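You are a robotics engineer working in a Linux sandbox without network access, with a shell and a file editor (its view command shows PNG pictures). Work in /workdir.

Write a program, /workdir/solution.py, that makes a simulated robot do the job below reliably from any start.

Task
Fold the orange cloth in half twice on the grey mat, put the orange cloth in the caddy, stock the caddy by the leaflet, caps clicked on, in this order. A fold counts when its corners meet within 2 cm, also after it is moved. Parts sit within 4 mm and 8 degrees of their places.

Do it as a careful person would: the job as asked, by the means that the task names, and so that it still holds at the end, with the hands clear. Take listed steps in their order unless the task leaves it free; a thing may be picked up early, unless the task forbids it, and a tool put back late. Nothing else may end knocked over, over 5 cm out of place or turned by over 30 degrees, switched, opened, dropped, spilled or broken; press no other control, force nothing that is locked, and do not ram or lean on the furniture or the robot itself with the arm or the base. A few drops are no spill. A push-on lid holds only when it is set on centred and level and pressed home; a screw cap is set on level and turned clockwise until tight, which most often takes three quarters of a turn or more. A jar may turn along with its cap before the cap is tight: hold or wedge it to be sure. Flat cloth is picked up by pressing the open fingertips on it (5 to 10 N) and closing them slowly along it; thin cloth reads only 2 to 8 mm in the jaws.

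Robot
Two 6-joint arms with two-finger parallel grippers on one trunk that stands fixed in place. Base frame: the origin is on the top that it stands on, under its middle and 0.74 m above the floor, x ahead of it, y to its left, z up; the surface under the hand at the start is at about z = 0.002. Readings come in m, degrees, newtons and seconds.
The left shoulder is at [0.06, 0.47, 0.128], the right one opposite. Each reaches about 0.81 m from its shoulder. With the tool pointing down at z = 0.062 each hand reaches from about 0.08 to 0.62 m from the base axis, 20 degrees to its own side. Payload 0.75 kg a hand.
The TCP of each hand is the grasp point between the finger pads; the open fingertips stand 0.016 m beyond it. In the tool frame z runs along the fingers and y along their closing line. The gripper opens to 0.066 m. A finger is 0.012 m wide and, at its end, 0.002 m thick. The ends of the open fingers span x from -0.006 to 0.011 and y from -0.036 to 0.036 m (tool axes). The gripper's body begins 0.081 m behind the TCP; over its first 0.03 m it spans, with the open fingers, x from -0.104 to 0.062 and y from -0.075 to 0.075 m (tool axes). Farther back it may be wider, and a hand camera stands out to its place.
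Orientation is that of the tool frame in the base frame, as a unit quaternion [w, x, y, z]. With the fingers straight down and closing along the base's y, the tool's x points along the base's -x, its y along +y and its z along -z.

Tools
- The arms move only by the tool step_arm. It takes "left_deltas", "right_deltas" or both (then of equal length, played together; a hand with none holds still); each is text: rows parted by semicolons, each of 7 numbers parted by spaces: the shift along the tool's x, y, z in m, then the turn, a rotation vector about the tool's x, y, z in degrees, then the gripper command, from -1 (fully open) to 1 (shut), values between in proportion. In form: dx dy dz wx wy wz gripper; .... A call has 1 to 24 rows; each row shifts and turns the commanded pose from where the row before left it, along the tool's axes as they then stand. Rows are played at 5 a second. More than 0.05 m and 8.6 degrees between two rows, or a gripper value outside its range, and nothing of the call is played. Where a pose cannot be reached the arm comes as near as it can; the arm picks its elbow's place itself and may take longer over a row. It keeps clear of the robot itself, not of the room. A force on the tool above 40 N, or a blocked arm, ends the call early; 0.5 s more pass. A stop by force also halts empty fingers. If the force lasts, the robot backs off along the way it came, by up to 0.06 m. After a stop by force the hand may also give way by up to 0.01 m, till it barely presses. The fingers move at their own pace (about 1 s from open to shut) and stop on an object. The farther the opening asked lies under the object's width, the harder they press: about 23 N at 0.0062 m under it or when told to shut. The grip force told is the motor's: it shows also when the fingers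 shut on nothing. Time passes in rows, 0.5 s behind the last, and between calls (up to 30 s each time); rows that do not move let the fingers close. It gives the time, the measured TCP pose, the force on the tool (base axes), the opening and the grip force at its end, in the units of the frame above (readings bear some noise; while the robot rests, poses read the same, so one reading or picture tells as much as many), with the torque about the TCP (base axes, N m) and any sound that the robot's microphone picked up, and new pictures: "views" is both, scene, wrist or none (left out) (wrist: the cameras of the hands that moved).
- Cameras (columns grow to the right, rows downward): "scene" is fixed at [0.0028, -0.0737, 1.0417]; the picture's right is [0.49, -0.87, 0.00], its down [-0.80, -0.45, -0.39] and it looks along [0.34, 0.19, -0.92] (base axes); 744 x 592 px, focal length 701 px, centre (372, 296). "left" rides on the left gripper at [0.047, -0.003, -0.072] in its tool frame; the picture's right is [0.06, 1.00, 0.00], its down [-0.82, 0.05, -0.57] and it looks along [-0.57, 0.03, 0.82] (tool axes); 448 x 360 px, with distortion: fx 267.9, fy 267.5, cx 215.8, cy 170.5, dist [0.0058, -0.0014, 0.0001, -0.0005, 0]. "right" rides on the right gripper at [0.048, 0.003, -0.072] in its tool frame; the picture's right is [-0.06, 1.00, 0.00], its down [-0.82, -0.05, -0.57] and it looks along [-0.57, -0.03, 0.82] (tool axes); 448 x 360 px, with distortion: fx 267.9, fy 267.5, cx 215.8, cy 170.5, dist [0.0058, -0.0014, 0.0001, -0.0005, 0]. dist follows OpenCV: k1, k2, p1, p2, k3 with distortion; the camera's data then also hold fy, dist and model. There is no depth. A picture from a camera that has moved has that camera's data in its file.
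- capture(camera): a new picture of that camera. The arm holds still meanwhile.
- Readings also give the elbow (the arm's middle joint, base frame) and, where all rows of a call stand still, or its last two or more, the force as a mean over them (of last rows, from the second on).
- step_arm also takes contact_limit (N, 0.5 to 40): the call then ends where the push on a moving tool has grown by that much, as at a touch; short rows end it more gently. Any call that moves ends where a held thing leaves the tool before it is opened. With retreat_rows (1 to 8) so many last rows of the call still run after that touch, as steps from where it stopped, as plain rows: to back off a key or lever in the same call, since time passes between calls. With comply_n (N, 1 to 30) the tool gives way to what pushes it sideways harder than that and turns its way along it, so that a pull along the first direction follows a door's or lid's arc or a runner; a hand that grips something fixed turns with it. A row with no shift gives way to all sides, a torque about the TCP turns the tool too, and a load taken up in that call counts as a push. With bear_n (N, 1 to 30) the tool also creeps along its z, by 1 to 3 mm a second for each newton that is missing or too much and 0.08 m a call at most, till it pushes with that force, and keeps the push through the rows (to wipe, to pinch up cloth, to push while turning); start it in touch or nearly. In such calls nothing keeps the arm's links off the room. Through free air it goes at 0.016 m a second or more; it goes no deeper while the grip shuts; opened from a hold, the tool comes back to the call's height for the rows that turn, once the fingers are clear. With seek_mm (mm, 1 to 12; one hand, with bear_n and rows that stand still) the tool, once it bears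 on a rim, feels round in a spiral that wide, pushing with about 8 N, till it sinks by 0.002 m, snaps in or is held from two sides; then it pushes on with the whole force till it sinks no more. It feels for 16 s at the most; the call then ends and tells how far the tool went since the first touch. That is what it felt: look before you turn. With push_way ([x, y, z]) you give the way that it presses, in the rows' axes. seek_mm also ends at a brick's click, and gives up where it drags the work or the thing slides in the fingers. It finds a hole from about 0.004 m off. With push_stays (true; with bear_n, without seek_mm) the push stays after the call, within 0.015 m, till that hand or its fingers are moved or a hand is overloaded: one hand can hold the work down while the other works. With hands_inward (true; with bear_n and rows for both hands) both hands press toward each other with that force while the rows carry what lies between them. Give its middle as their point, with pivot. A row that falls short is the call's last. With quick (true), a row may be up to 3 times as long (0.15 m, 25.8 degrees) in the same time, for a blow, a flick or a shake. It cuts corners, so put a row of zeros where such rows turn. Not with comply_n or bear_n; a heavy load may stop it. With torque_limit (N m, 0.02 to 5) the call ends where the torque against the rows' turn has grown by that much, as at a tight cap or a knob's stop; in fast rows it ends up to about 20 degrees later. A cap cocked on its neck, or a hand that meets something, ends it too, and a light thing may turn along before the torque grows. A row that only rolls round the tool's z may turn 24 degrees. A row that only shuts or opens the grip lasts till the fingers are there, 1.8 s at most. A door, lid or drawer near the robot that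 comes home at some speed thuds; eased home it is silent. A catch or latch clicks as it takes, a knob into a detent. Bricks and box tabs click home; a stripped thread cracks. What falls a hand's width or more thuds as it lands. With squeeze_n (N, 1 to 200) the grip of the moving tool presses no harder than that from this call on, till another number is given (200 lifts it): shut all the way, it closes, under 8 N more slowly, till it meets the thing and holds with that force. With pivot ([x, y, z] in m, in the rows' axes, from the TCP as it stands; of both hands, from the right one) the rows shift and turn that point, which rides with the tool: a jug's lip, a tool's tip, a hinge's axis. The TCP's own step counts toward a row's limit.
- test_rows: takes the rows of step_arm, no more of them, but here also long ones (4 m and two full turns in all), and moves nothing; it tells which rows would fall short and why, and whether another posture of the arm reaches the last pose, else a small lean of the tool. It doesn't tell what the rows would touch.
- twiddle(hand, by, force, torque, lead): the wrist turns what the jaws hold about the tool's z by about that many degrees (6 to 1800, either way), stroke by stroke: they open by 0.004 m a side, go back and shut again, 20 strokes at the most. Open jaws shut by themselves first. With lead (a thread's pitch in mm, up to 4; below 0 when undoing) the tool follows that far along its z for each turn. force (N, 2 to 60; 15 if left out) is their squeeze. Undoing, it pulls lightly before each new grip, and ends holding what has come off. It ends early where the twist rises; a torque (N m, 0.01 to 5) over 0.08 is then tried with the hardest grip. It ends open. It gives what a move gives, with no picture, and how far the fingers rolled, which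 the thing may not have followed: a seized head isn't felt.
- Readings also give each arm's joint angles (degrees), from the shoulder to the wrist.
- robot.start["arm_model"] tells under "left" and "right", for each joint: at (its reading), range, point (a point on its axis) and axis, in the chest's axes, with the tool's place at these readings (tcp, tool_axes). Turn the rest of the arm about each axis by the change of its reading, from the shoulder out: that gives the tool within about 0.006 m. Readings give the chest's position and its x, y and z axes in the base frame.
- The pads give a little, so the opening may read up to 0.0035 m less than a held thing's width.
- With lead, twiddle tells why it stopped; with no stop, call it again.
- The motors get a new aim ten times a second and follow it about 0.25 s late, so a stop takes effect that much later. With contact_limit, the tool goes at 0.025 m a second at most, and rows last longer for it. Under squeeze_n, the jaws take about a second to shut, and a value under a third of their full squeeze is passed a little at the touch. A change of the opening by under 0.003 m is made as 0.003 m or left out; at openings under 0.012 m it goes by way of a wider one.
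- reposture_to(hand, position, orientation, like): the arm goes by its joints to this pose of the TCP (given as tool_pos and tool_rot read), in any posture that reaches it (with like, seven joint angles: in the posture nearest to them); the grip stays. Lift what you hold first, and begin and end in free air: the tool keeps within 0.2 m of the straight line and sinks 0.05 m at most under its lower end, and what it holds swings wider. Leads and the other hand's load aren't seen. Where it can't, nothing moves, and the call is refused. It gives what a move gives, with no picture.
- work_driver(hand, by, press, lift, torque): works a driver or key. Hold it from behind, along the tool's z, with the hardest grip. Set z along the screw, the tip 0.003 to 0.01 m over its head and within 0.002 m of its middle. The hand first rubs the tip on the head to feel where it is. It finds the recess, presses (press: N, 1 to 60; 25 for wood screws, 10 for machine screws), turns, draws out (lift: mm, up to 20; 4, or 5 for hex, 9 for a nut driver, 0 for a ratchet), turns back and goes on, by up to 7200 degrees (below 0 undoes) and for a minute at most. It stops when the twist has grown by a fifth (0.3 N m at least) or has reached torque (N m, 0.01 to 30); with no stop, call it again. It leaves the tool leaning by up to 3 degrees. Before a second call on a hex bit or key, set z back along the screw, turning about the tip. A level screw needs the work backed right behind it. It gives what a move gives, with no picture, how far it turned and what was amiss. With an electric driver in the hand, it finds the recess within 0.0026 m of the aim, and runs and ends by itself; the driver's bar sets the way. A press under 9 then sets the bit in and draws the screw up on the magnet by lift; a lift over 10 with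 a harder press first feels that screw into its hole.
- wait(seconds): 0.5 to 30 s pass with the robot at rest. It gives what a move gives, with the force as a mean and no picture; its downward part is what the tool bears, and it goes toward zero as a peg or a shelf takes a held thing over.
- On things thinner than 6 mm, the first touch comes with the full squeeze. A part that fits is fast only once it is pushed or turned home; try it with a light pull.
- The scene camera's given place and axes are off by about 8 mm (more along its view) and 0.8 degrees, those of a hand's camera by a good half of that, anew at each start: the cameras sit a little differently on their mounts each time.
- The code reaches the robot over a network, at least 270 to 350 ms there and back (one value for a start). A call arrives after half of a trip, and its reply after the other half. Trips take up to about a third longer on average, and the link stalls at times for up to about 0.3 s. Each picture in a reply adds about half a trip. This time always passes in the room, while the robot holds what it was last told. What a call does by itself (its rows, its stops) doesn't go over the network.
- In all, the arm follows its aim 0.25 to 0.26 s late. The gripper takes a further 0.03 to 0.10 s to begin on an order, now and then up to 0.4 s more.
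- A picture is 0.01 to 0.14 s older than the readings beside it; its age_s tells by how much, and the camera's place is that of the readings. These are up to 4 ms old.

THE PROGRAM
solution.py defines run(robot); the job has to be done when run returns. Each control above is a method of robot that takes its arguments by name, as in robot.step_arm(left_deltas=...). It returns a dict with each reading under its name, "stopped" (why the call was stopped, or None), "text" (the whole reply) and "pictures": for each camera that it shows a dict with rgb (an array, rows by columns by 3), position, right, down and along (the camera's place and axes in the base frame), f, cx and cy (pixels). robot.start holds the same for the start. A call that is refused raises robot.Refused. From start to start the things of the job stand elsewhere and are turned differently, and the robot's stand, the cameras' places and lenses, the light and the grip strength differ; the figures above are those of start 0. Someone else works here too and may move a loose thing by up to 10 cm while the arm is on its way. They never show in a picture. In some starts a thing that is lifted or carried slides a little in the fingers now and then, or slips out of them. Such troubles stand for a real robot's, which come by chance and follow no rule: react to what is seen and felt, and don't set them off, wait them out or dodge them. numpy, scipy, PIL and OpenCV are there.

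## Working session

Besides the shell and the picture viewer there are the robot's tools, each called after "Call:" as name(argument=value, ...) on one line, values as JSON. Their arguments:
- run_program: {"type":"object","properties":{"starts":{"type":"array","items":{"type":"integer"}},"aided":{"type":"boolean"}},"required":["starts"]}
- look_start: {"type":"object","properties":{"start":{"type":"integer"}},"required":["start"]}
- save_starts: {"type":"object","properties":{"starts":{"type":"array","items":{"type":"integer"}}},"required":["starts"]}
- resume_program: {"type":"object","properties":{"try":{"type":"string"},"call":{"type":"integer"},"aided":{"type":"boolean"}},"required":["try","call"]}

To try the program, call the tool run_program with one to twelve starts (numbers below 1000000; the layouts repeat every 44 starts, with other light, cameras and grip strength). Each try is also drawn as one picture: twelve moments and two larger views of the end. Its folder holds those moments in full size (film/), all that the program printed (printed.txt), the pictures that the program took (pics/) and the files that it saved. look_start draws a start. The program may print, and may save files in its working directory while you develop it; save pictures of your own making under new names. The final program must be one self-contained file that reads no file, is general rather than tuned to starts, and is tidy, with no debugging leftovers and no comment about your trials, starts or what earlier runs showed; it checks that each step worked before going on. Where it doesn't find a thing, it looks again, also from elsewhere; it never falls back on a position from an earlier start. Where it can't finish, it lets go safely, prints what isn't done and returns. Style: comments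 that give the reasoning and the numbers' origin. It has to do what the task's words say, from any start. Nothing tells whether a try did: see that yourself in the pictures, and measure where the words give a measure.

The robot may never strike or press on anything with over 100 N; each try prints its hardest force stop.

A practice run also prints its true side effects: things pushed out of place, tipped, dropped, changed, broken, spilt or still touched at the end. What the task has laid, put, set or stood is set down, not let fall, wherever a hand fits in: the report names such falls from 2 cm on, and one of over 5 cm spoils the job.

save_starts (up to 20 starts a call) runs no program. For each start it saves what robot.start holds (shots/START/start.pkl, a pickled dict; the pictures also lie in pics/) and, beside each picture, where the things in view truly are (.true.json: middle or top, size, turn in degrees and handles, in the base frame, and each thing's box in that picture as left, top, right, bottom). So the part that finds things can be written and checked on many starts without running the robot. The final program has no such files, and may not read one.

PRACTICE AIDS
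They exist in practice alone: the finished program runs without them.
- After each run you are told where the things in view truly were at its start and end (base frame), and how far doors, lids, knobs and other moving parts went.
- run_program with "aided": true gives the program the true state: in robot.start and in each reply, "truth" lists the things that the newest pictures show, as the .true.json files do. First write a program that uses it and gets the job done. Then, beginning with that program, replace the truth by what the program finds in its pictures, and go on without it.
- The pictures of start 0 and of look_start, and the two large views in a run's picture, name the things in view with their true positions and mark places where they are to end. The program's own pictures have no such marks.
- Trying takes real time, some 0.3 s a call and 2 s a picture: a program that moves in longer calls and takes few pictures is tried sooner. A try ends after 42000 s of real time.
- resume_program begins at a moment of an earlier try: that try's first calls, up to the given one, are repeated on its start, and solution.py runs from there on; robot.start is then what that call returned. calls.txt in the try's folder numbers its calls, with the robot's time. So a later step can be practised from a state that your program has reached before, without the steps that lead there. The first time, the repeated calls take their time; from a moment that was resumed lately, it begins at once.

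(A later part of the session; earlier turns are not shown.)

```bash
cd /workdir && wc -l src/*.py && cat src/g_fold.py
```

```text
   173 src/a_kin.py
   487 src/b_view.py
   229 src/c_arm.py
   194 src/d_room.py
   269 src/e_find.py
   179 src/f_sheet.py
   221 src/g_cloth.py
   468 src/g_fold.py
   462 src/h_stock.py
    27 src/i_run.py
  2709 total
# ---------------------------------------------------------------------------------------------
# Spreading and folding
# ---------------------------------------------------------------------------------------------

def spread(arms, room, sheet, handled):
    """Hang the cloth by two neighbouring corners and lay it out, so that it trails as it lay.

    Gives the way that it was laid, 1 for ahead and -1 for back, or 0 if no such corners are in reach.
    handled: where the last tries pinched it or left its held corners; others are tried first.
    """
    options = []
    for doubt, ends in sheet.hems():
        for (left, right), way in zip(itertools.permutations(ends), (-1, 1)):
            turn = abs(wrap(heading(left[0] - right[0]) - 90))
            again = [sum(norm(corner - p) < 0.03 for p in handled) for corner, _, _ in ends]
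            if turn < 100:
                options.append((doubt + turn / 10 + 30 * sum(again) + 150 * min(again), way, {"left": left, "right": right}))
    for doubt, way, corners in sorted((option for option in options if option[0] < 330), key=lambda option: option[0])[:6]:
        # The hem is held a little taut, and laid 0.02 beyond its place, which the tug takes back.
        ends = {side: work_place(room.world) + [way * (SIDE / 2 + 0.02), sign * (SIDE / 2 - 0.007), 0]
                for side, sign in zip(SHOULDER, (1, -1))}
        choices = {side: corner_choices(at_height(p, CLOTH_Z), along, across) for side, (p, along, across) in corners.items()}
        turns = {side: wrap(along - corners[side][1]) for side, along in zip(SHOULDER, (-90, 90))}
        plan = plan_laying(room, choices, PINCH, ends, turns, 90 - 90 * way, glide(SIDE - 0.03, 0.04))
        if plan:
            dbg_pair(doubt, corners, way)  #DBG
            if take(arms, sheet, plan[0], PINCH):
                lay(arms, plan, 0.034)
                handled[:] = ends.values()
            else:
                handled += [corner for corner, _, _ in corners.values()]
            return way
    return 0


def toss(arms, room, sheet, count):
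    """Hang the cloth by one point and draw it out over the mat, which turns other corners up.

    Each time another point and another way are tried first. The left hand, which alone reaches into
    the caddy, gets only half as far across the mat.
    """
    points = [sheet.rim[k] + toward(inward) * 0.03 for _, k, inward in sheet.peaks()[:4]] + [sheet.middle]
    for (side, share), way, p in itertools.product((("right", 1), ("left", 0.5)), np.roll([-60, 70, -90, 40], -count),
                                                   np.roll(points, -count, 0)):
        choices = [(0, at_height(p, CLOTH_Z), (yaw, lean, 0)) for yaw in range(-180, 180, 20) for lean in LEANS]
        end = work_place(room.world) + toward(way) * (SIDE * share - 0.15)
        stops = [(back * share, z) for back, z in glide(SIDE, 0)]
        plan = plan_laying(room, {side: choices}, PINCH, {side: end}, {side: 0}, way, stops)
        if plan:
            dbg("## toss", side)  #DBG
            travel(arms, PARKED)
            if take(arms, sheet, plan[0], PINCH):
                lay(arms, plan, 0.034)
            return
    raise Trouble("the cloth lies out of reach")


def tug(arms, room, sheet, way):
    """Draw the cloth by two corners ahead (way 1) or back (-1); that unrolls the hem which trails.

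    Shut fingertips do it by friction, as a pinch would roll another hem. They also go apart till
    the hem between them is taut. Says whether the corners are in reach.
    """
    frame = sheet.taut().frame(0)
    outward = {"left": 90 - 45 * way, "right": 45 * way - 90}
    corners = {side: sheet.nearest(frame[k] + toward(outward[side]) * 0.02)
               for side, k in zip(SHOULDER, (0, 3) if way > 0 else (1, 2))}
    across = corners["left"] - corners["right"]
    # Friction bends the soft arms toward each other, by 0.016 on the way out and 0.002 on the way back.
    apart = unit(across) * (np.clip(SIDE + 0.005 - norm(across), 0, 0.03) + (0.016 if way > 0 else 0.002)) / 2
    stance = best_stance(room, {side: [(0, at_height(p - toward(outward[side]) * 0.016, CLOTH_Z), (yaw, lean, 0))
                                       for yaw in range(0, 360, 20) for lean in LEANS]
                                for side, p in corners.items()}, 0, (0, 0.05))
    dbg_plan([stance])  #DBG
    if stance and come_down(arms, sheet, stance, 0):
        # The stroke takes them 0.02 past the work place, which keeps them short of the parts.
        ahead = work_place(room.world)[0] - np.mean([p[0] for p in corners.values()])
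        stroke = np.clip(SIDE / 2 + 0.02 + way * ahead, 0.025, 0.065)
        tracks = arms.track({side: [shifted(arms, side, toward(0) * way * stroke + apart * sign)]
                             for side, sign in zip(SHOULDER, (1, -1))}, 0.008)
        arms.play({side: [(arms.joints(side), 0)] * 4 + track + track[-1:] for side, track in tracks.items()}, bear_n=4)
        rise(arms, stance)
    return bool(stance)


def untuck(arms, room, sheet):
    """Roll out a small corner that stays tucked under: it sticks to the mat when the cloth on it is rubbed inward.

    Gives the way that it was rubbed, as spread() does, so that the next tug takes the wave out.
    """
    frame, gaps = sheet.taut().frame(0), sheet.taut().shape(0)[1]
    corner = frame[gaps.argmax()]
    inward = unit(frame.mean(0) - corner)
    tip = at_height(corner + inward * (gaps.max() + 0.007), CLOTH_Z)
    stance = best_stance(room, {"right": [(0, tip, (yaw, lean, 0)) for yaw in range(0, 360, 20) for lean in LEANS]}, 0, (0, 0.05))
    dbg("## untuck", round(gaps.max() * 1e3), bool(stance))  #DBG
    if stance and come_down(arms, sheet, stance, 0):
        for force in (5, 8):
            rub(arms, "right", stance["right"], 0, force, inward * 0.025)
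    return np.sign(inward[0])


def strip_places(world):
    """Frames where the strip may be laid, the best first.

    Both hands have to reach its far end, so it lies as far left as it may: on the mat, and with
    room for a finger between the far end of its crease and the caddy.
    """
    mat = world.pose("mat")[0]
    edge = mat[1] + MAT_HALF[0] - 0.006
    for way, less in sorted(itertools.product((84, 78, 90, 72, 96), np.arange(0, 0.06, 0.008)),
                            key=lambda option: abs(option[0] - 83) + 400 * option[1]):
        length, width = toward(way - 90) * SIDE, toward(way) * (SIDE / 2 + 0.005)
        frame = np.array([width, 0 * width, length, length + width])
        ahead = mat[0] - MAT_HALF[1] + 0.016 - frame[:, 0].min()
        left = min(edge - frame[:, 1].max(), min(0.015, caddy_side(world) - 0.056) - frame[3, 1])
        yield frame + [ahead, left - less, MAT_TOP]


def fold_first(arms, room, sheet):
    """Both ends of the crease to be are pinched, so that the cloth hangs doubled, and it is laid down so."""
    frame = sheet.taut().frame(0)
    # The near half comes to lie on top, and would come out 0.006 too long if pinched at the middle.
    points = {side: (frame[near] + frame[far]) / 2 + unit(frame[near] - frame[far]) * less
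              for side, near, far, less in (("left", 1, 0, 0.0035), ("right", 2, 3, 0.002))}
    choices = {}
    for side, other in itertools.permutations(points):
        inward = heading(points[other] - points[side])
        edge = sheet.edge(points[side] + toward(inward) * 0.05, inward + 180)
        choices[side] = edge_choices(at_height(edge, CLOTH_Z), inward)
    line = choices["left"][0][1] - choices["right"][0][1]
    for strip in strip_places(room.world):
        along, across = strip_axes(strip)
        if not all(plan_second(room, strip + [0.004, off, 0]) for off in (0.006, -0.006)):
            continue
        turn = wrap(heading(along) - heading(line))
        middle = (strip[0] + strip[3]) / 2 - across * 0.015     # the crease falls beyond the fingers
        ends = {side: middle + sign * along * norm(line) / 2 for side, sign in zip(SHOULDER, (1, -1))}
        plan = plan_laying(room, choices, PINCH, ends, dict.fromkeys(SHOULDER, turn), heading(across), glide(SIDE / 2, 0.05))
        if plan:
            dbg("## way", round(heading(across)), (strip[[0, 3], :2] * 1e3).round().astype(int).tolist())  #DBG
            if take(arms, sheet, plan[0], PINCH, at_hems=True):
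                lay(arms, plan)
            return
    raise Trouble("there is no room to fold the cloth")


# The hands stop short of the near end by as much cloth as lies in and round their fingers.
SHORT = {"left": 0.048, "right": 0.034}
WALL_INSET = 0.009      # the wall's foot lies inside the diagonal by about the radius of its bend
CLAMP = 0.06            # jaws wide enough to come down on both sides of a wall that sags
CLAMP_Z = 0.016         # low enough to catch the lower layer, and clear of the two that stay on the mat


def strip_axes(frame):
    """Along the strip toward the robot, and across it from the hems to the crease."""
    near_crease, near_hems, far_hems, far_crease = frame
    return unit(near_hems - far_hems + near_crease - far_crease), unit(near_crease - near_hems + far_crease - far_hems)


def inner_finger(place):
    """Where the left hand's nip holds the upper layer."""
    tip, (yaw, _, _) = place
    return tip + toward(yaw - 90) * NIP / 2


def plan_page(room, frame, nipped):
    """Routes on which the hands turn the strip's far half over like a page, or None.

    The right one banks, so that what it holds is nearly turned over, and the left one tilts away
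    from it as the parts leave room. The stops follow an arc whose radius is half the strip's length.
    """
    def usable(side, pose):
        return reachable(side, *pose) and room.clearance(pose, 0.04) > 0.012

    def beside(other, back, z, ahead):
        tip = at_height(frame[0] - across * 0.012 - along * (back + (inner_finger(nipped) - frame[3]) @ along - 0.01), z)
        ahead += max(0, nipped[1][1] - 30)    # righted by more, the hand would curl the flap's end back
        tilts = sorted(itertools.product(range(0, 41, 8), range(2, 45, 8)), key=lambda t: t[0] + abs(t[1] - 35))
        poses = (tip_pose(tip, (heading(-along), ahead - less, -tilt)) for less, tilt in tilts)
        return next((pose for pose in poses if usable("left", pose) and hands_gap({"left": pose, "right": other}) > 0.012), None)

    along, across = strip_axes(frame)
    for bank, lean in ((40, 0), (36, 5), (30, 10)):
        right = [tip_pose(at_height(frame[1] + across * 0.013 - along * back, z), (heading(across), lean + more, -bank * share))
                 for back, z, more, share in ((0.21, 0.06, 28, -0.25), (0.16, 0.088, 24, 0), (0.115, 0.085, 18, 0.35),
                                              (0.07, 0.055, 6, 0.85), (SHORT["right"] + 0.005, 0.03, 0, 1),
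                                              (SHORT["right"], 0.016, 0, 1))]
        if all(usable("right", pose) for pose in right):
            left = [beside(other, *stop) for other, stop in zip(right, (
                (0.185, 0.074, 15), (0.15, 0.083, 8), (0.11, 0.08, 0), (0.07, 0.054, -4),
                (SHORT["left"] + 0.005, 0.031, -5), (SHORT["left"], 0.02, -5)))]
            if all(left):
                return {"left": left, "right": right}
    return None


def plan_second(room, frame):
    """The left hand's stance at the far end of the crease, and the routes of plan_page(); or None."""
    along, across = strip_axes(frame)
    # The crease is a loop about 0.01 high, which the views from the hems' side show 0.004 too far out.
    choices = [(2 * off + 1000 * inset + 2 * abs(bank - 15), frame[3] + along * inset - across * 0.004, (heading(-along) - off, lean, -bank))
               for inset in (0.014, 0.022) for off in (0, 10, 20, 30) for lean in range(0, 46, 5) for bank in (0, 5, 10, 15)]
    stance = best_stance(room, {"left": choices}, NIP, (0, 0.05))
    clamp = tip_pose(frame[2] + unit(along + across) * 0.03, (heading(along + across), 35, 10))
    page = stance and reachable("right", *clamp, margin=0) and plan_page(room, frame, stance["left"])
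    dbg_second(stance, page)  #DBG
    return page and (stance, page)


def wall_route(frame, stance, turned):
    """The left hand's arc about the diagonal from the far hems' corner, till the cloth stands upright."""
    along, across = strip_axes(frame)
    diagonal, outward = unit(along + across), unit(across - along)
    tip = inner_finger(stance) + along * 0.005
    foot = frame[2] + diagonal * ((tip - frame[2]) @ diagonal) - outward * WALL_INSET
    radius = (tip - foot) @ outward - 0.008     # the cloth bends round rather than sharply
    route = [tip_pose(at_height(tip, 0.018), stance[1])]
    for angle, (_, R) in zip(np.radians(np.linspace(25, 89, 5)), between("left", route[0], turned, np.linspace(0.2, 1, 5))):
        route.append((foot + radius * (outward * np.cos(angle) + UP * np.sin(angle)) - R @ TIP, R))
    return route


def clamp_wall(arms, frame):
    """Lower the right hand's jaws round the wall near its foot, and shut them. Says whether they hold two layers.

    They bank, so that the outer finger gets under a lower layer that has hardly risen, and the
    inner one stays off what lies on the mat, which it would drag along.
    """
    along, across = strip_axes(frame)
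    diagonal, foot = unit(along + across), frame[2] + unit(along - across) * WALL_INSET
    for inset in (0.03, 0.038):     # farther along the diagonal, the wall is higher
        outside, stance = ({"right": (foot + diagonal * way, (heading(diagonal), 35, 10))} for way in (0.006, inset))
        arms.jaws["right"] = CLAMP
        arms.move("right", drawn_in("right", raised(outside, 0.07)["right"], 28), rest=1)
        arms.move("right", raised(stance, CLAMP_Z + 0.014)["right"], step=0.01, rest=1)
        arms.settle(raised(stance, CLAMP_Z + 0.008), 0.002, 2)
        arms.move("right", raised(stance, CLAMP_Z)["right"], rest=1)
        dbg_snap(arms, "down"); dbg_rel(arms, "down")  #DBG
        shut_shifting(arms, "right", unit(along - across) * 0.007)
        dbg("pinch", arms.opening("left"), arms.opening("right")); dbg_rel(arms, "shut")  #DBG
        if arms.opening("right") > TWO_LAYERS:
            return True
        arms.set_jaws({"right": CLAMP}, rows=2)
    rise(arms, ["right"], 0.15)
    return False


def fold_second(arms, room, sheet):
    """A pinch takes only the layer on top. So the left hand lifts the far end by the crease, till it
    stands like a wall along a diagonal; there the right hand can take both layers by their faces."""
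    frame = sheet.frame(FOLD_WAY) + UP * MAT_TOP
    along, across = strip_axes(frame)
    dbg_rel(arms, "start", heading(across))  #DBG
    plan = plan_second(room, frame)
    if not plan:
        raise Trouble("the strip lies out of reach")
    stance, page = plan
    dbg_plan([stance])  #DBG
    arms.jaws["right"] = CLAMP
    travel(arms, {"right": aloft("right", tip_pose(frame[2], (heading(along + across), 35, 0)))})
    if not come_down(arms, sheet, stance, NIP, 0.007):
        return
    dbg_more(arms, "astride", "left")  #DBG
    if not nip(arms, "left", toward(stance["left"][1][0] - 90)):
        return let_go(arms, stance)
    dbg_more(arms, "nipped", "left")  #DBG
    wall = wall_route(frame, stance["left"], page["left"][0])
    arms.move("left", wall[0], rest=1)
    arms.move("left", *wall[1:], step=0.01, rest=1)
    dbg_more(arms, "wall", "left")  #DBG
    if not (holds_cloth(arms, "left") and clamp_wall(arms, frame)):
        arms.move("left", *wall[-2::-1], step=0.01)
        return let_go(arms, stance)
    arms.move_all({side: route[:-1] for side, route in page.items()}, step=0.012, rest=1)
    arms.move_all({side: route[-1:] for side, route in page.items()}, step=0.006, rest=1)
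    dbg_rel(arms, "low"); dbg_snap(arms, "low"); dbg("pinch", [arms.opening(s) for s in SHOULDER], arms.tip("right")[2].round(4))  #DBG

    dbg_more(arms, "low", "left")  #DBG
    # Half-open jaws would drag the flap along. They open wide, with the lower finger staying where it is.
    arms.set_jaws({"left": NIP, "right": 0.012})
    track = arms.track({"right": [shifted(arms, "right", unit(UP - along) * 0.013)]}, 0.0045)["right"]
    arms.play({"right": [(joints, opening) for (joints, _), opening in zip(track + track[-1:], np.linspace(0.012, 0.04, len(track) + 1))]})
    dbg_more(arms, "o40", "left")  #DBG
    routes = {"left": [shifted(arms, "left", UP * z) for z in (0.02, 0.05, 0.12)],
              "right": [shifted(arms, "right", along * way + UP * z) for way, z in ((0.03, 0), (0.035, 0.03), (0.02, 0.06))]}
    if MORE[0]:  #DBG
        for k in range(2): arms.move_all({s: r[k:k + 1] for s, r in routes.items()}, step=0.01); dbg_more(arms, "up", "left")  #DBG
        routes = {s: r[2:] for s, r in routes.items()}  #DBG
    arms.move_all(routes, step=0.01)
    dbg_rel(arms, "laid")  #DBG
    square_up(arms, room, sheet.edge(frame[1] + across * 0.02 - along * 0.03, heading(along)) - across * 0.02, along, across)


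def end_edges(view, corner, along, across):
    """How far the outline and the top layer lie back from the strip's near corner, beside the hems.

    Seen aslant from that end, a layer's edge is a step from the shade under it to its lit top. The
    top layer's is the farthest, and lies about 0.012 high; the outline lies 0.005 high.
    """
    inward, back = np.arange(-0.02, 0.04, 0.001), np.arange(-0.022, 0.045, 0.0005)
    pixels = view.pixels(at_height(corner, 0.012) + inward[:, None, None] * across - back[:, None] * along)
    cloth = ndimage.binary_fill_holes(sample(view.orange(), pixels, 0, False) > 0)
    rows = np.argmax(cloth[:, back > 0.02].mean(1) > 0.9) + np.arange(5, 20)
    if rows[-1] >= len(inward):
        raise Trouble("the second fold has no corner")
    light, cloth, pixels = ndimage.gaussian_filter(sample(view.light, pixels), (1, 0.5))[rows], cloth[rows], pixels[rows]
    steps = (light[:, 3:] - light[:, :-3] > 0.18) & cloth[:, 3:]
    outline = np.median((corner - view.on_plane(pixels[np.arange(len(rows)), cloth.argmax(1)], 0.005)) @ along)
    return outline, max(outline, np.median(np.where(steps, back[:-3], -np.inf).max(1)))


def square_up(arms, room, corner, along, across):
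    """Pat the flap's corner down, and draw the flap on till its two layers lie evenly about those under it.

    Letting go scatters it by 0.006, and cloth can only be pulled; that is why it was laid short.
    """
    travel(arms, {"left": PARKED["left"]})
    rub(arms, "right", (corner + unit(across - along) * 0.018, (heading(across - along), 0, 0)), 0.016, 5)
    dbg_rel(arms, "patted")  #DBG
    poses = (looking_at(corner + (across - along) * 0.009, heading(-along) + turn, 10, 0.045) for turn in (0, 15, 30, 45))
    pose = next((pose for pose in poses if reachable("right", *pose) and room.clearance(pose, FULL_OPENING) > 0.012), None)
    if not pose:
        raise Trouble("the second fold cannot be seen")
    for strokes_left in range(4, -1, -1):
        arms.jaws["right"] = FULL_OPENING
        outline, top = end_edges(*arms.look({"right": pose}), corner, along, across)
        lack = (outline + top) / 2 - 0.003
        dbg("pinch edges %.1f %.1f" % (outline * 1e3, top * 1e3)); dbg_snap(arms, "edges")  #DBG
        if lack < 0.001 or not strokes_left:
            break
        # The soft arm's first 0.003 go into taking up the friction.
        place = corner + across * 0.026 - along * (top + 0.022), (heading(across) - 45, 0, 0)
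        rub(arms, "right", place, 0, 2, along * (1.3 * lack + 0.003))
        dbg_rel(arms, "stroked")  #DBG
    if top - outline > 0.019:
        raise Trouble("the corners of the second fold do not meet")


FURROWS = 700       # a smooth packet shows up to 500 square mm of dark lines, a tangled one 800 and more


def flaws(sheet, way, length, width):
    """How far the sides are off a rectangle's, and how far its corners lie off the outline."""
    sides, gaps = sheet.shape(way)
    return sides - [length, width, length, width], gaps


def is_flat(sheet, slack=0.005, nick=0.0):
    # The bridged outline reads 0.005 large, and its corners lie up to 0.006 beyond the cloth's.
    sides, gaps = flaws(sheet.taut(), 0, SIDE + 0.005, SIDE + 0.005)
    return sheet.area > 0.99 - 2 * slack and max(*np.abs(sides), *gaps - nick) < 0.009 + slack


def is_strip(sheet):
    sides, gaps = flaws(sheet, FOLD_WAY, SIDE / 2 + 0.003, SIDE)
    # A wave in the hidden layer draws its end in; smooth strips taper by 0.011 at most.
    return (0.48 < sheet.area < 0.57 and np.abs(sides - [0, 0.004, 0, 0.004]).max() < 0.018 and gaps.max() < 0.017
            and abs(sides[0] - sides[2]) < 0.015)


def is_packet(sheet):
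    sides, gaps = flaws(sheet, FOLD_WAY, SIDE / 2, SIDE / 2)
    # A tangled flap draws the second crease in, and layers that lie askew leave a notch at the free corner.
    return (0.252 < sheet.area < 0.3 and np.abs(sides).max() < 0.022 and gaps.max() < 0.014 and gaps[1] < 0.011
            and sheet.furrows() < FURROWS)


def flatten(arms, room, count):
    """Spread and tug the cloth till it lies flat and square. Gives it as it then lies."""
    way, areas, handled, nicked = 0, [], [], itertools.cycle((False, True))
    for rounds in range(30):
        sheet = look_at_cloth(arms)
        dbg_look(arms, sheet, 0)  #DBG
        # Each spreading adds creases, so the demands ease as the rounds go by.
        if is_flat(sheet, min(0.0004 * rounds, 0.005)):
            return sheet
        # Tugs go to and fro, the first against the way it was laid, as long as two of them gain anything.
        areas.append(sheet.area)
        if way and sheet.area > 0.86 and (len(areas) < 4 or len(areas) < 6 and areas[-1] > areas[-3] + 0.015):
            way = -way
            if tug(arms, room, sheet, way):
                continue
        # A cut corner mostly comes out with one more spreading.
        stubborn = is_flat(sheet, nick=0.008) and next(nicked)
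        way, areas = untuck(arms, room, sheet) if stubborn else spread(arms, room, sheet, handled), []
        if not way:
            toss(arms, room, sheet, next(count))
    raise Trouble("the cloth could not be spread")


def is_stowed(sheet, world):
    """Whether it lies within the tray's walls, still smooth and about a quarter of the cloth in size."""
    beyond = np.abs(world.own("caddy", sheet.rim) - TRAY_MIDDLE)[:, :2] - TRAY_HALF
    dbg("beyond", beyond.max(0))  #DBG
    return beyond.max() < 0.02 and 0.19 < sheet.area < 0.31 and sheet.furrows() < FURROWS


DRAW_Z = 0.06       # the corner is drawn this high: over the tray's wall, with the rest still trailing


def stow(arms, room, sheet):
    """Draw the packet over the tray's wall by the corner where both creases meet.

    Hung up it would curl into a cone, in which the layers part; trailing low they keep together.
    It meets the wall corner first, so that its sides ride up, and swings in line inside the tray.
    """
    _, free, _, closed = sheet.frame(FOLD_WAY)
    trail, tray = heading(closed - free), room.world.point("caddy", TRAY_MIDDLE)
    inward = 90 + wrap(heading(room.world.pose("caddy")[1][:, 0]), 90)
    # The inner finger stands on four layers. Banked, the outer one still reaches the mat and takes them all.
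    # Turned off the diagonal, it needs less room beside the caddy.
    choices = [(2 * abs(off), at_height(closed - toward(trail) * 0.018, MAT_TOP), (trail + off + 90 * flip, lean, 9 * flip))
               for flip in (1, -1) for off in (0, -12, -24, -36) for lean in LEANS]
    stops = [at_height(closed - toward(trail) * 0.03, DRAW_Z)]
    # The path crosses the tray 8 degrees past its diagonal, as the packet lags, and ends in its far corner.
    stops += [at_height(tray + rot_z(inward - 37) @ [ahead, left, 0], z) for ahead, left, z in (
        (-0.13, 0, DRAW_Z), (-0.06, 0.003, DRAW_Z), (0, 0.006, 0.055), (0.045, 0.009, 0.04), (0.08, 0.011, 0.016))]
    for stance in good_stances(room, {"left": choices}, WIDE_NIP, (0, 0.05)):
        plan, lag = [stance], trail
        for before, tip in zip([stops[0], *stops], stops):
            # The wrist follows the packet, which swings in like a trailer on a bar of 0.12.
            step = at_height(tip - before, 0)
            lag += wrap(heading(step) - lag) * (1 - np.exp(-norm(step) / 0.12))
            plan.append(plan[-1] and carried(room, plan[-1], {"left": tip}, {"left": stance["left"][1][0] + lag - trail}))
        dbg_plan(plan)  #DBG
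        if plan[-1]:
            break
    else:
        raise Trouble("there is no way to draw the cloth into the caddy")
    travel(arms, {"right": PARKED["right"]})
    if come_down(arms, sheet, stance, WIDE_NIP, 0.009):
        yaw, _, bank = stance["left"][1]
        if nip(arms, "left", toward(yaw + 90 * np.sign(bank)), 5):
            dbg("pinch", arms.opening("left"))  #DBG
            for place in plan[1:]:
                arms.move("left", tip_pose(*place["left"]), step=0.01)
                dbg_trail(arms)  #DBG
        let_go(arms, stance)


def carry_out(arms, room, sheet, step, ready, done):
    """Take a step, again if it left the cloth as it was. Gives the cloth as it then lies."""
    for _ in range(3):
        step(arms, room, sheet)
        sheet = look_at_cloth(arms, step is stow)
        dbg_look(arms, sheet, [fold_first, fold_second, stow].index(step) + 1)  #DBG
        if done(sheet):
            return sheet
        if not ready(sheet):
            break
    raise Trouble("the cloth does not lie as it should")


def fold_and_stow(arms, room):
    """Each step starts from what a look finds; after a poor one the cloth is spread out again."""
    count = itertools.count()
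    for tries_left in range(4, -1, -1):
        sheet = flatten(arms, room, count)
        try:
            sheet = carry_out(arms, room, sheet, fold_first, is_flat, is_strip)
            sheet = carry_out(arms, room, sheet, fold_second, is_strip, is_packet)
            return carry_out(arms, room, sheet, stow, is_packet, lambda stowed: is_stowed(stowed, room.world))
        except Trouble as reason:
            dbg("## STOP", reason)  #DBG
            if not tries_left:
                raise
            toss(arms, room, look_at_cloth(arms), next(count))
```

```bash
cd /workdir && cat src/a_kin.py src/c_arm.py
```

```text
"""Fold a cloth twice, lay it in the caddy and stock the caddy as its leaflet shows.

Lengths are in m and angles in degrees. Poses are (position, rotation matrix) in the base frame.
"""
import itertools

import cv2
import numpy as np
from scipy import ndimage
from scipy.optimize import least_squares
from scipy.spatial.transform import Rotation


class Trouble(Exception):
    """A step that cannot be finished."""


# ---------------------------------------------------------------------------------------------
# Geometry and kinematics
# ---------------------------------------------------------------------------------------------

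UP = np.array([0.0, 0.0, 1.0])
FINGERS_DOWN = np.diag([-1.0, 1.0, -1.0])

# The chain of robot.start["arm_model"] with all joints at zero: a turning base, shoulder, elbow
# and a wrist whose three axes meet in one point.
SHOULDER = {"left": np.array([0.06, 0.47, 0.128]), "right": np.array([0.06, -0.47, 0.128])}
UPPER_ARM = np.array([0.0595, 0.0, 0.3])
FOREARM = 0.3
WRIST_TO_TCP = 0.2
JOINT_RANGE = np.array([[-175, 175], [-104, 70], [2, 178], [-175, 175], [-105, 126], [-175, 175]])

# The gripper. The middle of the fingertips' end lies 0.016 beyond the TCP and, as they span x
# from -0.006 to 0.011, a little to the camera's side.
FULL_OPENING = 0.066
TIP = np.array([0.0023, 0.0, 0.016])
CAMERA_AT = np.array([0.047, 0.0, -0.072])
CAMERA_LOOKS = np.array([-0.573, 0.0, 0.819])


def rot_y(angle):
    c, s = np.cos(np.radians(angle)), np.sin(np.radians(angle))
    return np.array([[c, 0, s], [0, 1, 0], [-s, 0, c]])


def rot_z(angle):
    c, s = np.cos(np.radians(angle)), np.sin(np.radians(angle))
    return np.array([[c, -s, 0], [s, c, 0], [0, 0, 1]])


def rot(vector):
    """The matrix of a rotation vector."""
    return cv2.Rodrigues(np.radians(np.asarray(vector, float)))[0]


def rotvec(matrix):
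    return Rotation.from_matrix(matrix).as_rotvec(degrees=True)


def norm(v):
    return np.linalg.norm(v, axis=-1)


def unit(v):
    return v / (norm(v)[..., None] + 1e-12)


def heading(v):
    return np.degrees(np.arctan2(v[1], v[0]))


def toward(angle):
    """The level unit vector with this heading."""
    return rot_z(angle)[:, 0]


def wrap(angle, period=360):
    return (angle + period / 2) % period - period / 2


def at_height(p, z):
    return np.array([p[0], p[1], z])


def tool_rot(yaw, lean=0.0, bank=0.0):
    """Fingers down with the camera looking along yaw; lean swings the tips forward along yaw.

    The closing line stays level, so that both fingertips meet a flat top together, unless bank
    swings the tips to the left.
    """
    return rot_z(yaw) @ rot([bank, 0, 0]) @ rot_y(-lean) @ FINGERS_DOWN


def forward(side, q):
    """TCP position and rotation at joint angles q, with each joint's point and axis."""
    base = rot_z(q[0])
    upper = base @ rot_y(q[1])
    fore = upper @ rot_y(q[2])
    rolled = fore @ rot_z(q[3])
    bent = rolled @ rot_y(q[4])
    tool = bent @ rot_z(q[5])
    elbow = SHOULDER[side] + upper @ UPPER_ARM
    wrist = elbow + fore[:, 2] * FOREARM
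    points = np.array([SHOULDER[side], SHOULDER[side], elbow, wrist, wrist, wrist])
    axes = np.array([UP, base[:, 1], upper[:, 1], fore[:, 2], rolled[:, 1], bent[:, 2]])
    return wrist + tool[:, 2] * WRIST_TO_TCP, tool, points, axes


def inverse(side, p, R):
    """Joint angles for a TCP pose, elbow up and wrist bent down. Out of reach: arm straight."""
    wrist = p - R[:, 2] * WRIST_TO_TCP - SHOULDER[side]
    upper = norm(UPPER_ARM)
    offset = np.degrees(np.arctan2(UPPER_ARM[0], UPPER_ARM[2]))
    cos_bend = (wrist @ wrist - upper ** 2 - FOREARM ** 2) / (2 * upper * FOREARM)
    bend = np.arccos(np.clip(cos_bend, -1, 1))
    slant = np.arctan2(norm(wrist[:2]), wrist[2])
    slant -= np.arctan2(FOREARM * np.sin(bend), upper + FOREARM * np.cos(bend))
    q = [heading(wrist), np.degrees(slant) - offset, np.degrees(bend) + offset]
    M = (rot_z(q[0]) @ rot_y(q[1] + q[2])).T @ R
    return np.array(q + [heading(M[:, 2]), np.degrees(np.arccos(np.clip(M[2, 2], -1, 1))),
                         heading([-M[2, 0], M[2, 1]])])


def reachable(side, p, R, margin=6):
    """The margin covers the joints' zero errors; the last joint also keeps 8 degrees for a short stroke.

    A nearly straight elbow or wrist is shunned: there small steps of the tool ask for large turns of the joints.
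    """
    q = inverse(side, p, R)
    inside = np.all(q > JOINT_RANGE[:, 0] + margin) and np.all(q < JOINT_RANGE[:, 1] - margin)
    return bool(inside and q[2] > 28 + margin and q[4] > 15 and abs(q[3]) < 100 and abs(q[5]) < 167 - margin)


def jacobian(side, q):
    """TCP shift (m) and turn (rad) for one radian of each joint."""
    p, _, points, axes = forward(side, q)
    return np.hstack([np.cross(axes, p - points), axes]).T


def gravity_torque(side, q):
    """The joints' load from rough link masses; only its run with the posture matters."""
    _, R, points, axes = forward(side, q)
    elbow, wrist = points[2], points[3]
    links = [(2, 0.8, (SHOULDER[side] + elbow) / 2), (3, 0.6, (elbow + wrist) / 2),
             (5, 0.5, wrist + R[:, 2] * 0.07), (6, 0.1, wrist + R @ [-0.06, 0, 0.1])]
    torque = np.zeros(6)
    for joints, mass, centre in links:
        arm = centre - points[:joints]
        torque[:joints] += 9.81 * mass * (arm[:, 0] * axes[:joints, 1] - arm[:, 1] * axes[:joints, 0])
    return torque


def between(side, start, end, fractions):
    """Poses on the straight way. The tool rolls the way round that its last joint allows."""
    (p0, R0), (p1, R1) = start, end
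    swing, roll = swing_and_roll(side, start, end)
    return [(p0 + (p1 - p0) * t, rot(swing * t) @ R0 @ rot_z(roll * t)) for t in fractions]


def swing_and_roll(side, start, end):
    R0, R1 = start[1], end[1]
    axis = np.cross(R0[:, 2], R1[:, 2])
    swing = unit(axis) * np.degrees(np.arctan2(norm(axis), R0[:, 2] @ R1[:, 2]))
    roll = heading(((rot(swing) @ R0).T @ R1)[:, 0])
    by_joint = inverse(side, *end)[5] - inverse(side, *start)[5]
    return swing, roll + 360 * np.round((by_joint - roll) / 360)


def looking_at(target, yaw, lean, height):
    """The TCP pose at this height whose camera has the target in the middle of its picture."""
    R = tool_rot(yaw, lean)
    ray, offset = R @ CAMERA_LOOKS, R @ CAMERA_AT
    return target - ray * (height + offset[2] - target[2]) / -ray[2] - offset, R
# ---------------------------------------------------------------------------------------------
# Moving the arms
# ---------------------------------------------------------------------------------------------

ROWS_PER_CALL = 24
ROW_TURN = 6.0      # of the 8.6 degrees that a row may turn; the rest is room for the trailing
TRAVEL = 0.03       # m a row (0.15 m/s) in free air
GIVE = 0.2          # degrees that a joint's reading lags for each N m, measured against the table
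SAFE_Z = 0.19       # the fingertips then clear the tallest part, 0.118, with a cap in them


def trailing(side, joints, way):
    """How far each joint's command lies ahead of its reading; way (-1 to 1) is how it last turned.

    Measured in free air: the friction has a fixed part and one that grows with the load, and the
    shoulder also droops under the load.
    """
    load = gravity_torque(side, joints)
    friction = np.array([0.12, 0.15, 0.1, 0.12, 0.12, 0.12]) + np.array([0, 0.1, 0.07, 0, 0, 0]) * np.abs(load)
    return way * friction - np.array([0, 0.17, 0, 0, 0, 0]) * load


class Arms:
    """Both arms, addressed in true poses.

    Rows are steps from the last command, which is never told. It is taken to lie ahead of the
    joint readings by the trailing, so each move also makes up for what the one before fell short.
    """

    def __init__(self, robot, world):
        self.robot, self.world, self.reply = robot, world, robot.start
        self.way = {side: np.zeros(6) for side in SHOULDER}
        self.snaps = 0      # heard so far
        self.lead = {}      # of a command that was left beyond something firm
        self.jaws = {side: self.opening(side) for side in SHOULDER}

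    def joints(self, side):
        return inverse(side, *read_pose(self.reply, side))

    def pose(self, side):
        return self.world.tool_pose(side, self.joints(side))

    def tip(self, side):
        p, R = self.pose(side)
        return p + R @ TIP

    def opening(self, side):
        return self.reply[side + "_opening"]

    def straight(self):
        """The arms whose elbow is about straight, which reads 11 degrees, or bent backward."""
        return [side for side in SHOULDER if self.reply[side + "_joint angles"][3] < 15]

    def told(self, side):
        """The joint readings that the last command would give in free air."""
        return self.joints(side) + self.lead.get(side, 0)

    def play(self, tracks, look=False, tied=False, **options):
        """Run equally long tracks of (joint readings, opening), one per hand, as rows.

        Says whether they ran to their end. What hands fall short that are tied to something is
        not made up for: that would wind the soft arms up, and they would spring when let go.
        """
        steps = [self.steps(side, track) for side, track in tracks.items()]
        rows = []
        for together in zip(*steps):    # a step that is too long for one row is split
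            parts = 1 + int(max(max(norm(shift) / 0.049, norm(turn) / 8.5) for shift, turn, _ in together))
            rows += [[" ".join(f"{v:.6f}" for v in (*shift @ rot(turn * k / parts) / parts, *turn / parts, grip))
                      for shift, turn, grip in together] for k in range(parts)]
        for first in range(0, len(rows), ROWS_PER_CALL):
            lines = zip(*rows[first:first + ROWS_PER_CALL])
            last = first + ROWS_PER_CALL >= len(rows)
            self.reply = self.robot.step_arm(**{side + "_deltas": "; ".join(own) for side, own in zip(tracks, lines)},
                                             views="wrist" if look and last else "none", **options)
            self.snaps += "snap" in self.reply["text"]
            dbg_move(self, {s: t[first:first + ROWS_PER_CALL] or t for s, t in tracks.items()}, options)  #DBG
            if self.reply["stopped"] or "out of reach" in self.reply["text"]:
                return False
        if tied:
            self.lead.update({side: track[-1][0] - self.joints(side) for side, track in tracks.items()})
        return True

    def steps(self, side, track):
        """(shift, turn, gripper command) from each command of the track to the next."""
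        before, steps = self.told(side), []
        self.lead.pop(side, None)
        p0, R0 = forward(side, before + trailing(side, before, self.way[side]))[:2]
        for joints, self.jaws[side] in track:
            # A joint that is asked for a tenth of a degree or more counts as turning that way.
            self.way[side] = np.clip(self.way[side] + 20 * (joints - before), -1, 1)
            p, R = forward(side, joints + trailing(side, joints, self.way[side]))[:2]
            steps.append((R0.T @ (p - p0), rotvec(R0.T @ R), np.clip(1 - 2 * self.jaws[side] / FULL_OPENING, -1, 1)))
            before, p0, R0 = joints, p, R
        return steps

    def track(self, routes, step):
        """Tracks along routes of poses; the hands pass their n-th poses at the same time."""
        tracks = {side: [] for side in routes}
        here = {side: self.world.tool_pose(side, self.told(side)) for side in routes}
        *_, last = legs = list(zip(*routes.values()))
        for leg in legs:
            count = 0 if leg is not last else 1
            for side, end in zip(routes, leg):
                swing, roll = swing_and_roll(side, here[side], end)
                count = max(count, norm(end[0] - here[side][0]) / step, np.hypot(norm(swing), roll) / ROW_TURN)
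            count = int(np.ceil(count - 1e-3))
            for side, end in zip(routes, leg):
                poses = between(side, here[side], end, np.linspace(0, 1, count + 1)[1:])
                tracks[side] += [(self.world.joints_for(side, pose), self.jaws[side]) for pose in poses]
                here[side] = end
        return tracks

    def move_all(self, routes, step=TRAVEL, rest=0, look=False, **options):
        tracks = self.track(routes, step)
        # A picture is up to 0.14 s older than its readings, so the hand rests a row before it.
        rest = max(rest, int(look))
        return self.play({side: t + t[-1:] * rest for side, t in tracks.items()}, look, **options)

    def move(self, side, *route, **options):
        return self.move_all({side: route}, **options)

    def set_jaws(self, openings, rows=1, look=False, **options):
        tracks = {side: [(self.joints(side), o)
                         for o in np.linspace(self.jaws[side], opening, rows + 1)[1:]]
                  for side, opening in openings.items()}
        return self.play(tracks, look, **options)

    def settle(self, poses, within=0.001, tries=3):
        """Move again till the fingertips lie this close to where the poses put them."""
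        for _ in range(tries):
            off = {side: [pose] for side, pose in poses.items()
                   if norm(self.tip(side) - pose[0] - pose[1] @ TIP) > within}
            if off:
                self.move_all(off, rest=1)

    def push(self, side, pose, force=0.0, rows=4):
        """Go to a pose that may be blocked, and press down on it with this force.

        Each joint is led by its own share of the load. A command that merely lies lower would
        tilt the soft arm and drag the work sideways.
        """
        start, end = self.told(side), self.world.joints_for(side, pose)
        end = end - GIVE * force * jacobian(side, end)[2]
        track = [(joints, self.jaws[side]) for joints in np.linspace(start, end, rows + 1)[1:]]
        self.play({side: track + track[-1:]}, tied=True)

    def reposture(self, side, pose):
        joints = self.world.joints_for(side, pose)
        p, R = forward(side, joints)[:2]
        self.reply = self.robot.reposture_to(hand=side, position=p.tolist(), like=np.insert(joints, 2, 0).tolist(),
                                             orientation=np.roll(Rotation.from_matrix(R).as_quat(), 1).tolist())
        dbg("## BEND", side, self.reply[side + "_joint angles"][3])  #DBG

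    def view(self, side):
        """The hand's picture at the end of the last move, or a new one."""
        if side not in self.reply.get("pictures", {}):
            self.reply = {**self.reply, "pictures": self.robot.capture(camera=side)["pictures"]}
        return View(self.reply, side, self.world)

    def look(self, poses):
        self.move_all({side: [pose] for side, pose in poses.items()}, look=True)
        return [self.view(side) for side in poses]


# ---------------------------------------------------------------------------------------------
# The first look round
# ---------------------------------------------------------------------------------------------

def survey_pose(x, y, yaw):
    return np.array([x, y, 0.27]), tool_rot(yaw, -12)


# Places over the table from which the cameras cover all that the hands can reach. The fingers hide
# the lower corners of a picture, so the views overlap and turn.
SURVEY = [{"left": survey_pose(*left), "right": survey_pose(*right)} for left, right in (
    ((0.33, 0.42, 0), (0.27, -0.16, 10)), ((0.30, 0.24, 0), (0.25, -0.30, 40)),
    ((0.33, 0.20, -50), (0.36, -0.34, 90)), ((0.27, 0.32, -110), (0.20, -0.22, -10)),
    ((0.30, 0.42, -150), (0.40, -0.26, 130)), ((0.42, 0.36, -120), (0.30, -0.22, 60)))]
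ELSEWHERE = [survey_pose(*place) for place in (
    (0.26, 0.50, 20), (0.40, 0.46, -60), (0.38, 0.24, 60), (0.28, 0.16, 40), (0.22, 0.14, -60),
    (0.26, 0.10, -140), (0.16, 0.24, -150), (0.24, 0.30, 170))]
PARKED = {"left": (np.array([0.30, 0.36, 0.27]), tool_rot(-20)),
          "right": (np.array([0.28, -0.44, 0.27]), tool_rot(20))}


def check_poses(side, target, turns, leans, height):
    """Reachable poses that look at the target from several sides."""
    outward = heading(target - SHOULDER[side])
    poses = [looking_at(target, outward + turn, lean, height) for turn, lean in zip(turns, leans)]
    return [pose for pose in poses if reachable(side, *pose) and pose[0][0] < 0.45]


def survey(arms):
    """Find the mat and the caddy, and calibrate both arms on them. Gives the views."""
    world = arms.world
    arms.jaws.update(dict.fromkeys(SHOULDER, FULL_OPENING))
    travel(arms, SURVEY[0])
    if arms.straight():
        raise Trouble("an elbow is stuck")
    views = [view for poses in SURVEY for view in arms.look(poses)]
    for side in SHOULDER:
        own = [view for view in views if view.side == side]
        world.mounts[side] = (np.mean([v.given_mount[0] for v in own], 0),
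                              Rotation.from_matrix([v.given_mount[1] for v in own]).mean().as_matrix())
        world.learn_cast(own)
    world.adjust(views, ("fingers",), WIDE)

    for thing, find, sides in (("mat", find_mat, ("right", "left")), ("caddy", find_caddy, ("left",))):
        if not find(world, [view for view in views if view.side in sides]):
            views += [view for pose in ELSEWHERE for view in arms.look({"left": pose, "right": PARKED["right"]})]
            if not find(world, [view for view in views if view.side in sides]):
                raise Trouble(f"the {thing} was not found")
    world.adjust(views, ("mat", "caddy"), WIDE, keep=False)

    # Lower and leaning postures, like those of the work, pin the joints' zeros down.
    middle = world.pose("mat")[0]
    for offset, turns, leans in (((0.12, 0.1), (-25, 25), (25, 10)), ((-0.1, 0.1), (-70, 0, 70), (0, 20, 0)),
                                 ((0.1, -0.1), (-40, 40), (-15, 15))):
        for pose in check_poses("right", middle + [*offset, 0], turns, leans, 0.16):
            views += arms.look({"right": pose})
    arms.move("right", PARKED["right"])
    for target, turns, leans in ((world.point("caddy", SOCKETS.mean(0)), (-100, -35, 35, 100), (0, -15, 0, 0)),
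                                 (middle + [-0.05, 0.13, 0], (-20, 15), (15, 30)),
                                 (middle + [0.08, 0.08, 0], (0,), (35,))):
        for pose in check_poses("left", target, turns, leans, 0.18):
            views += arms.look({"left": pose})
    arms.move("left", PARKED["left"])
    world.adjust(views, ("mat", "caddy"), WIDE)
    return views
```

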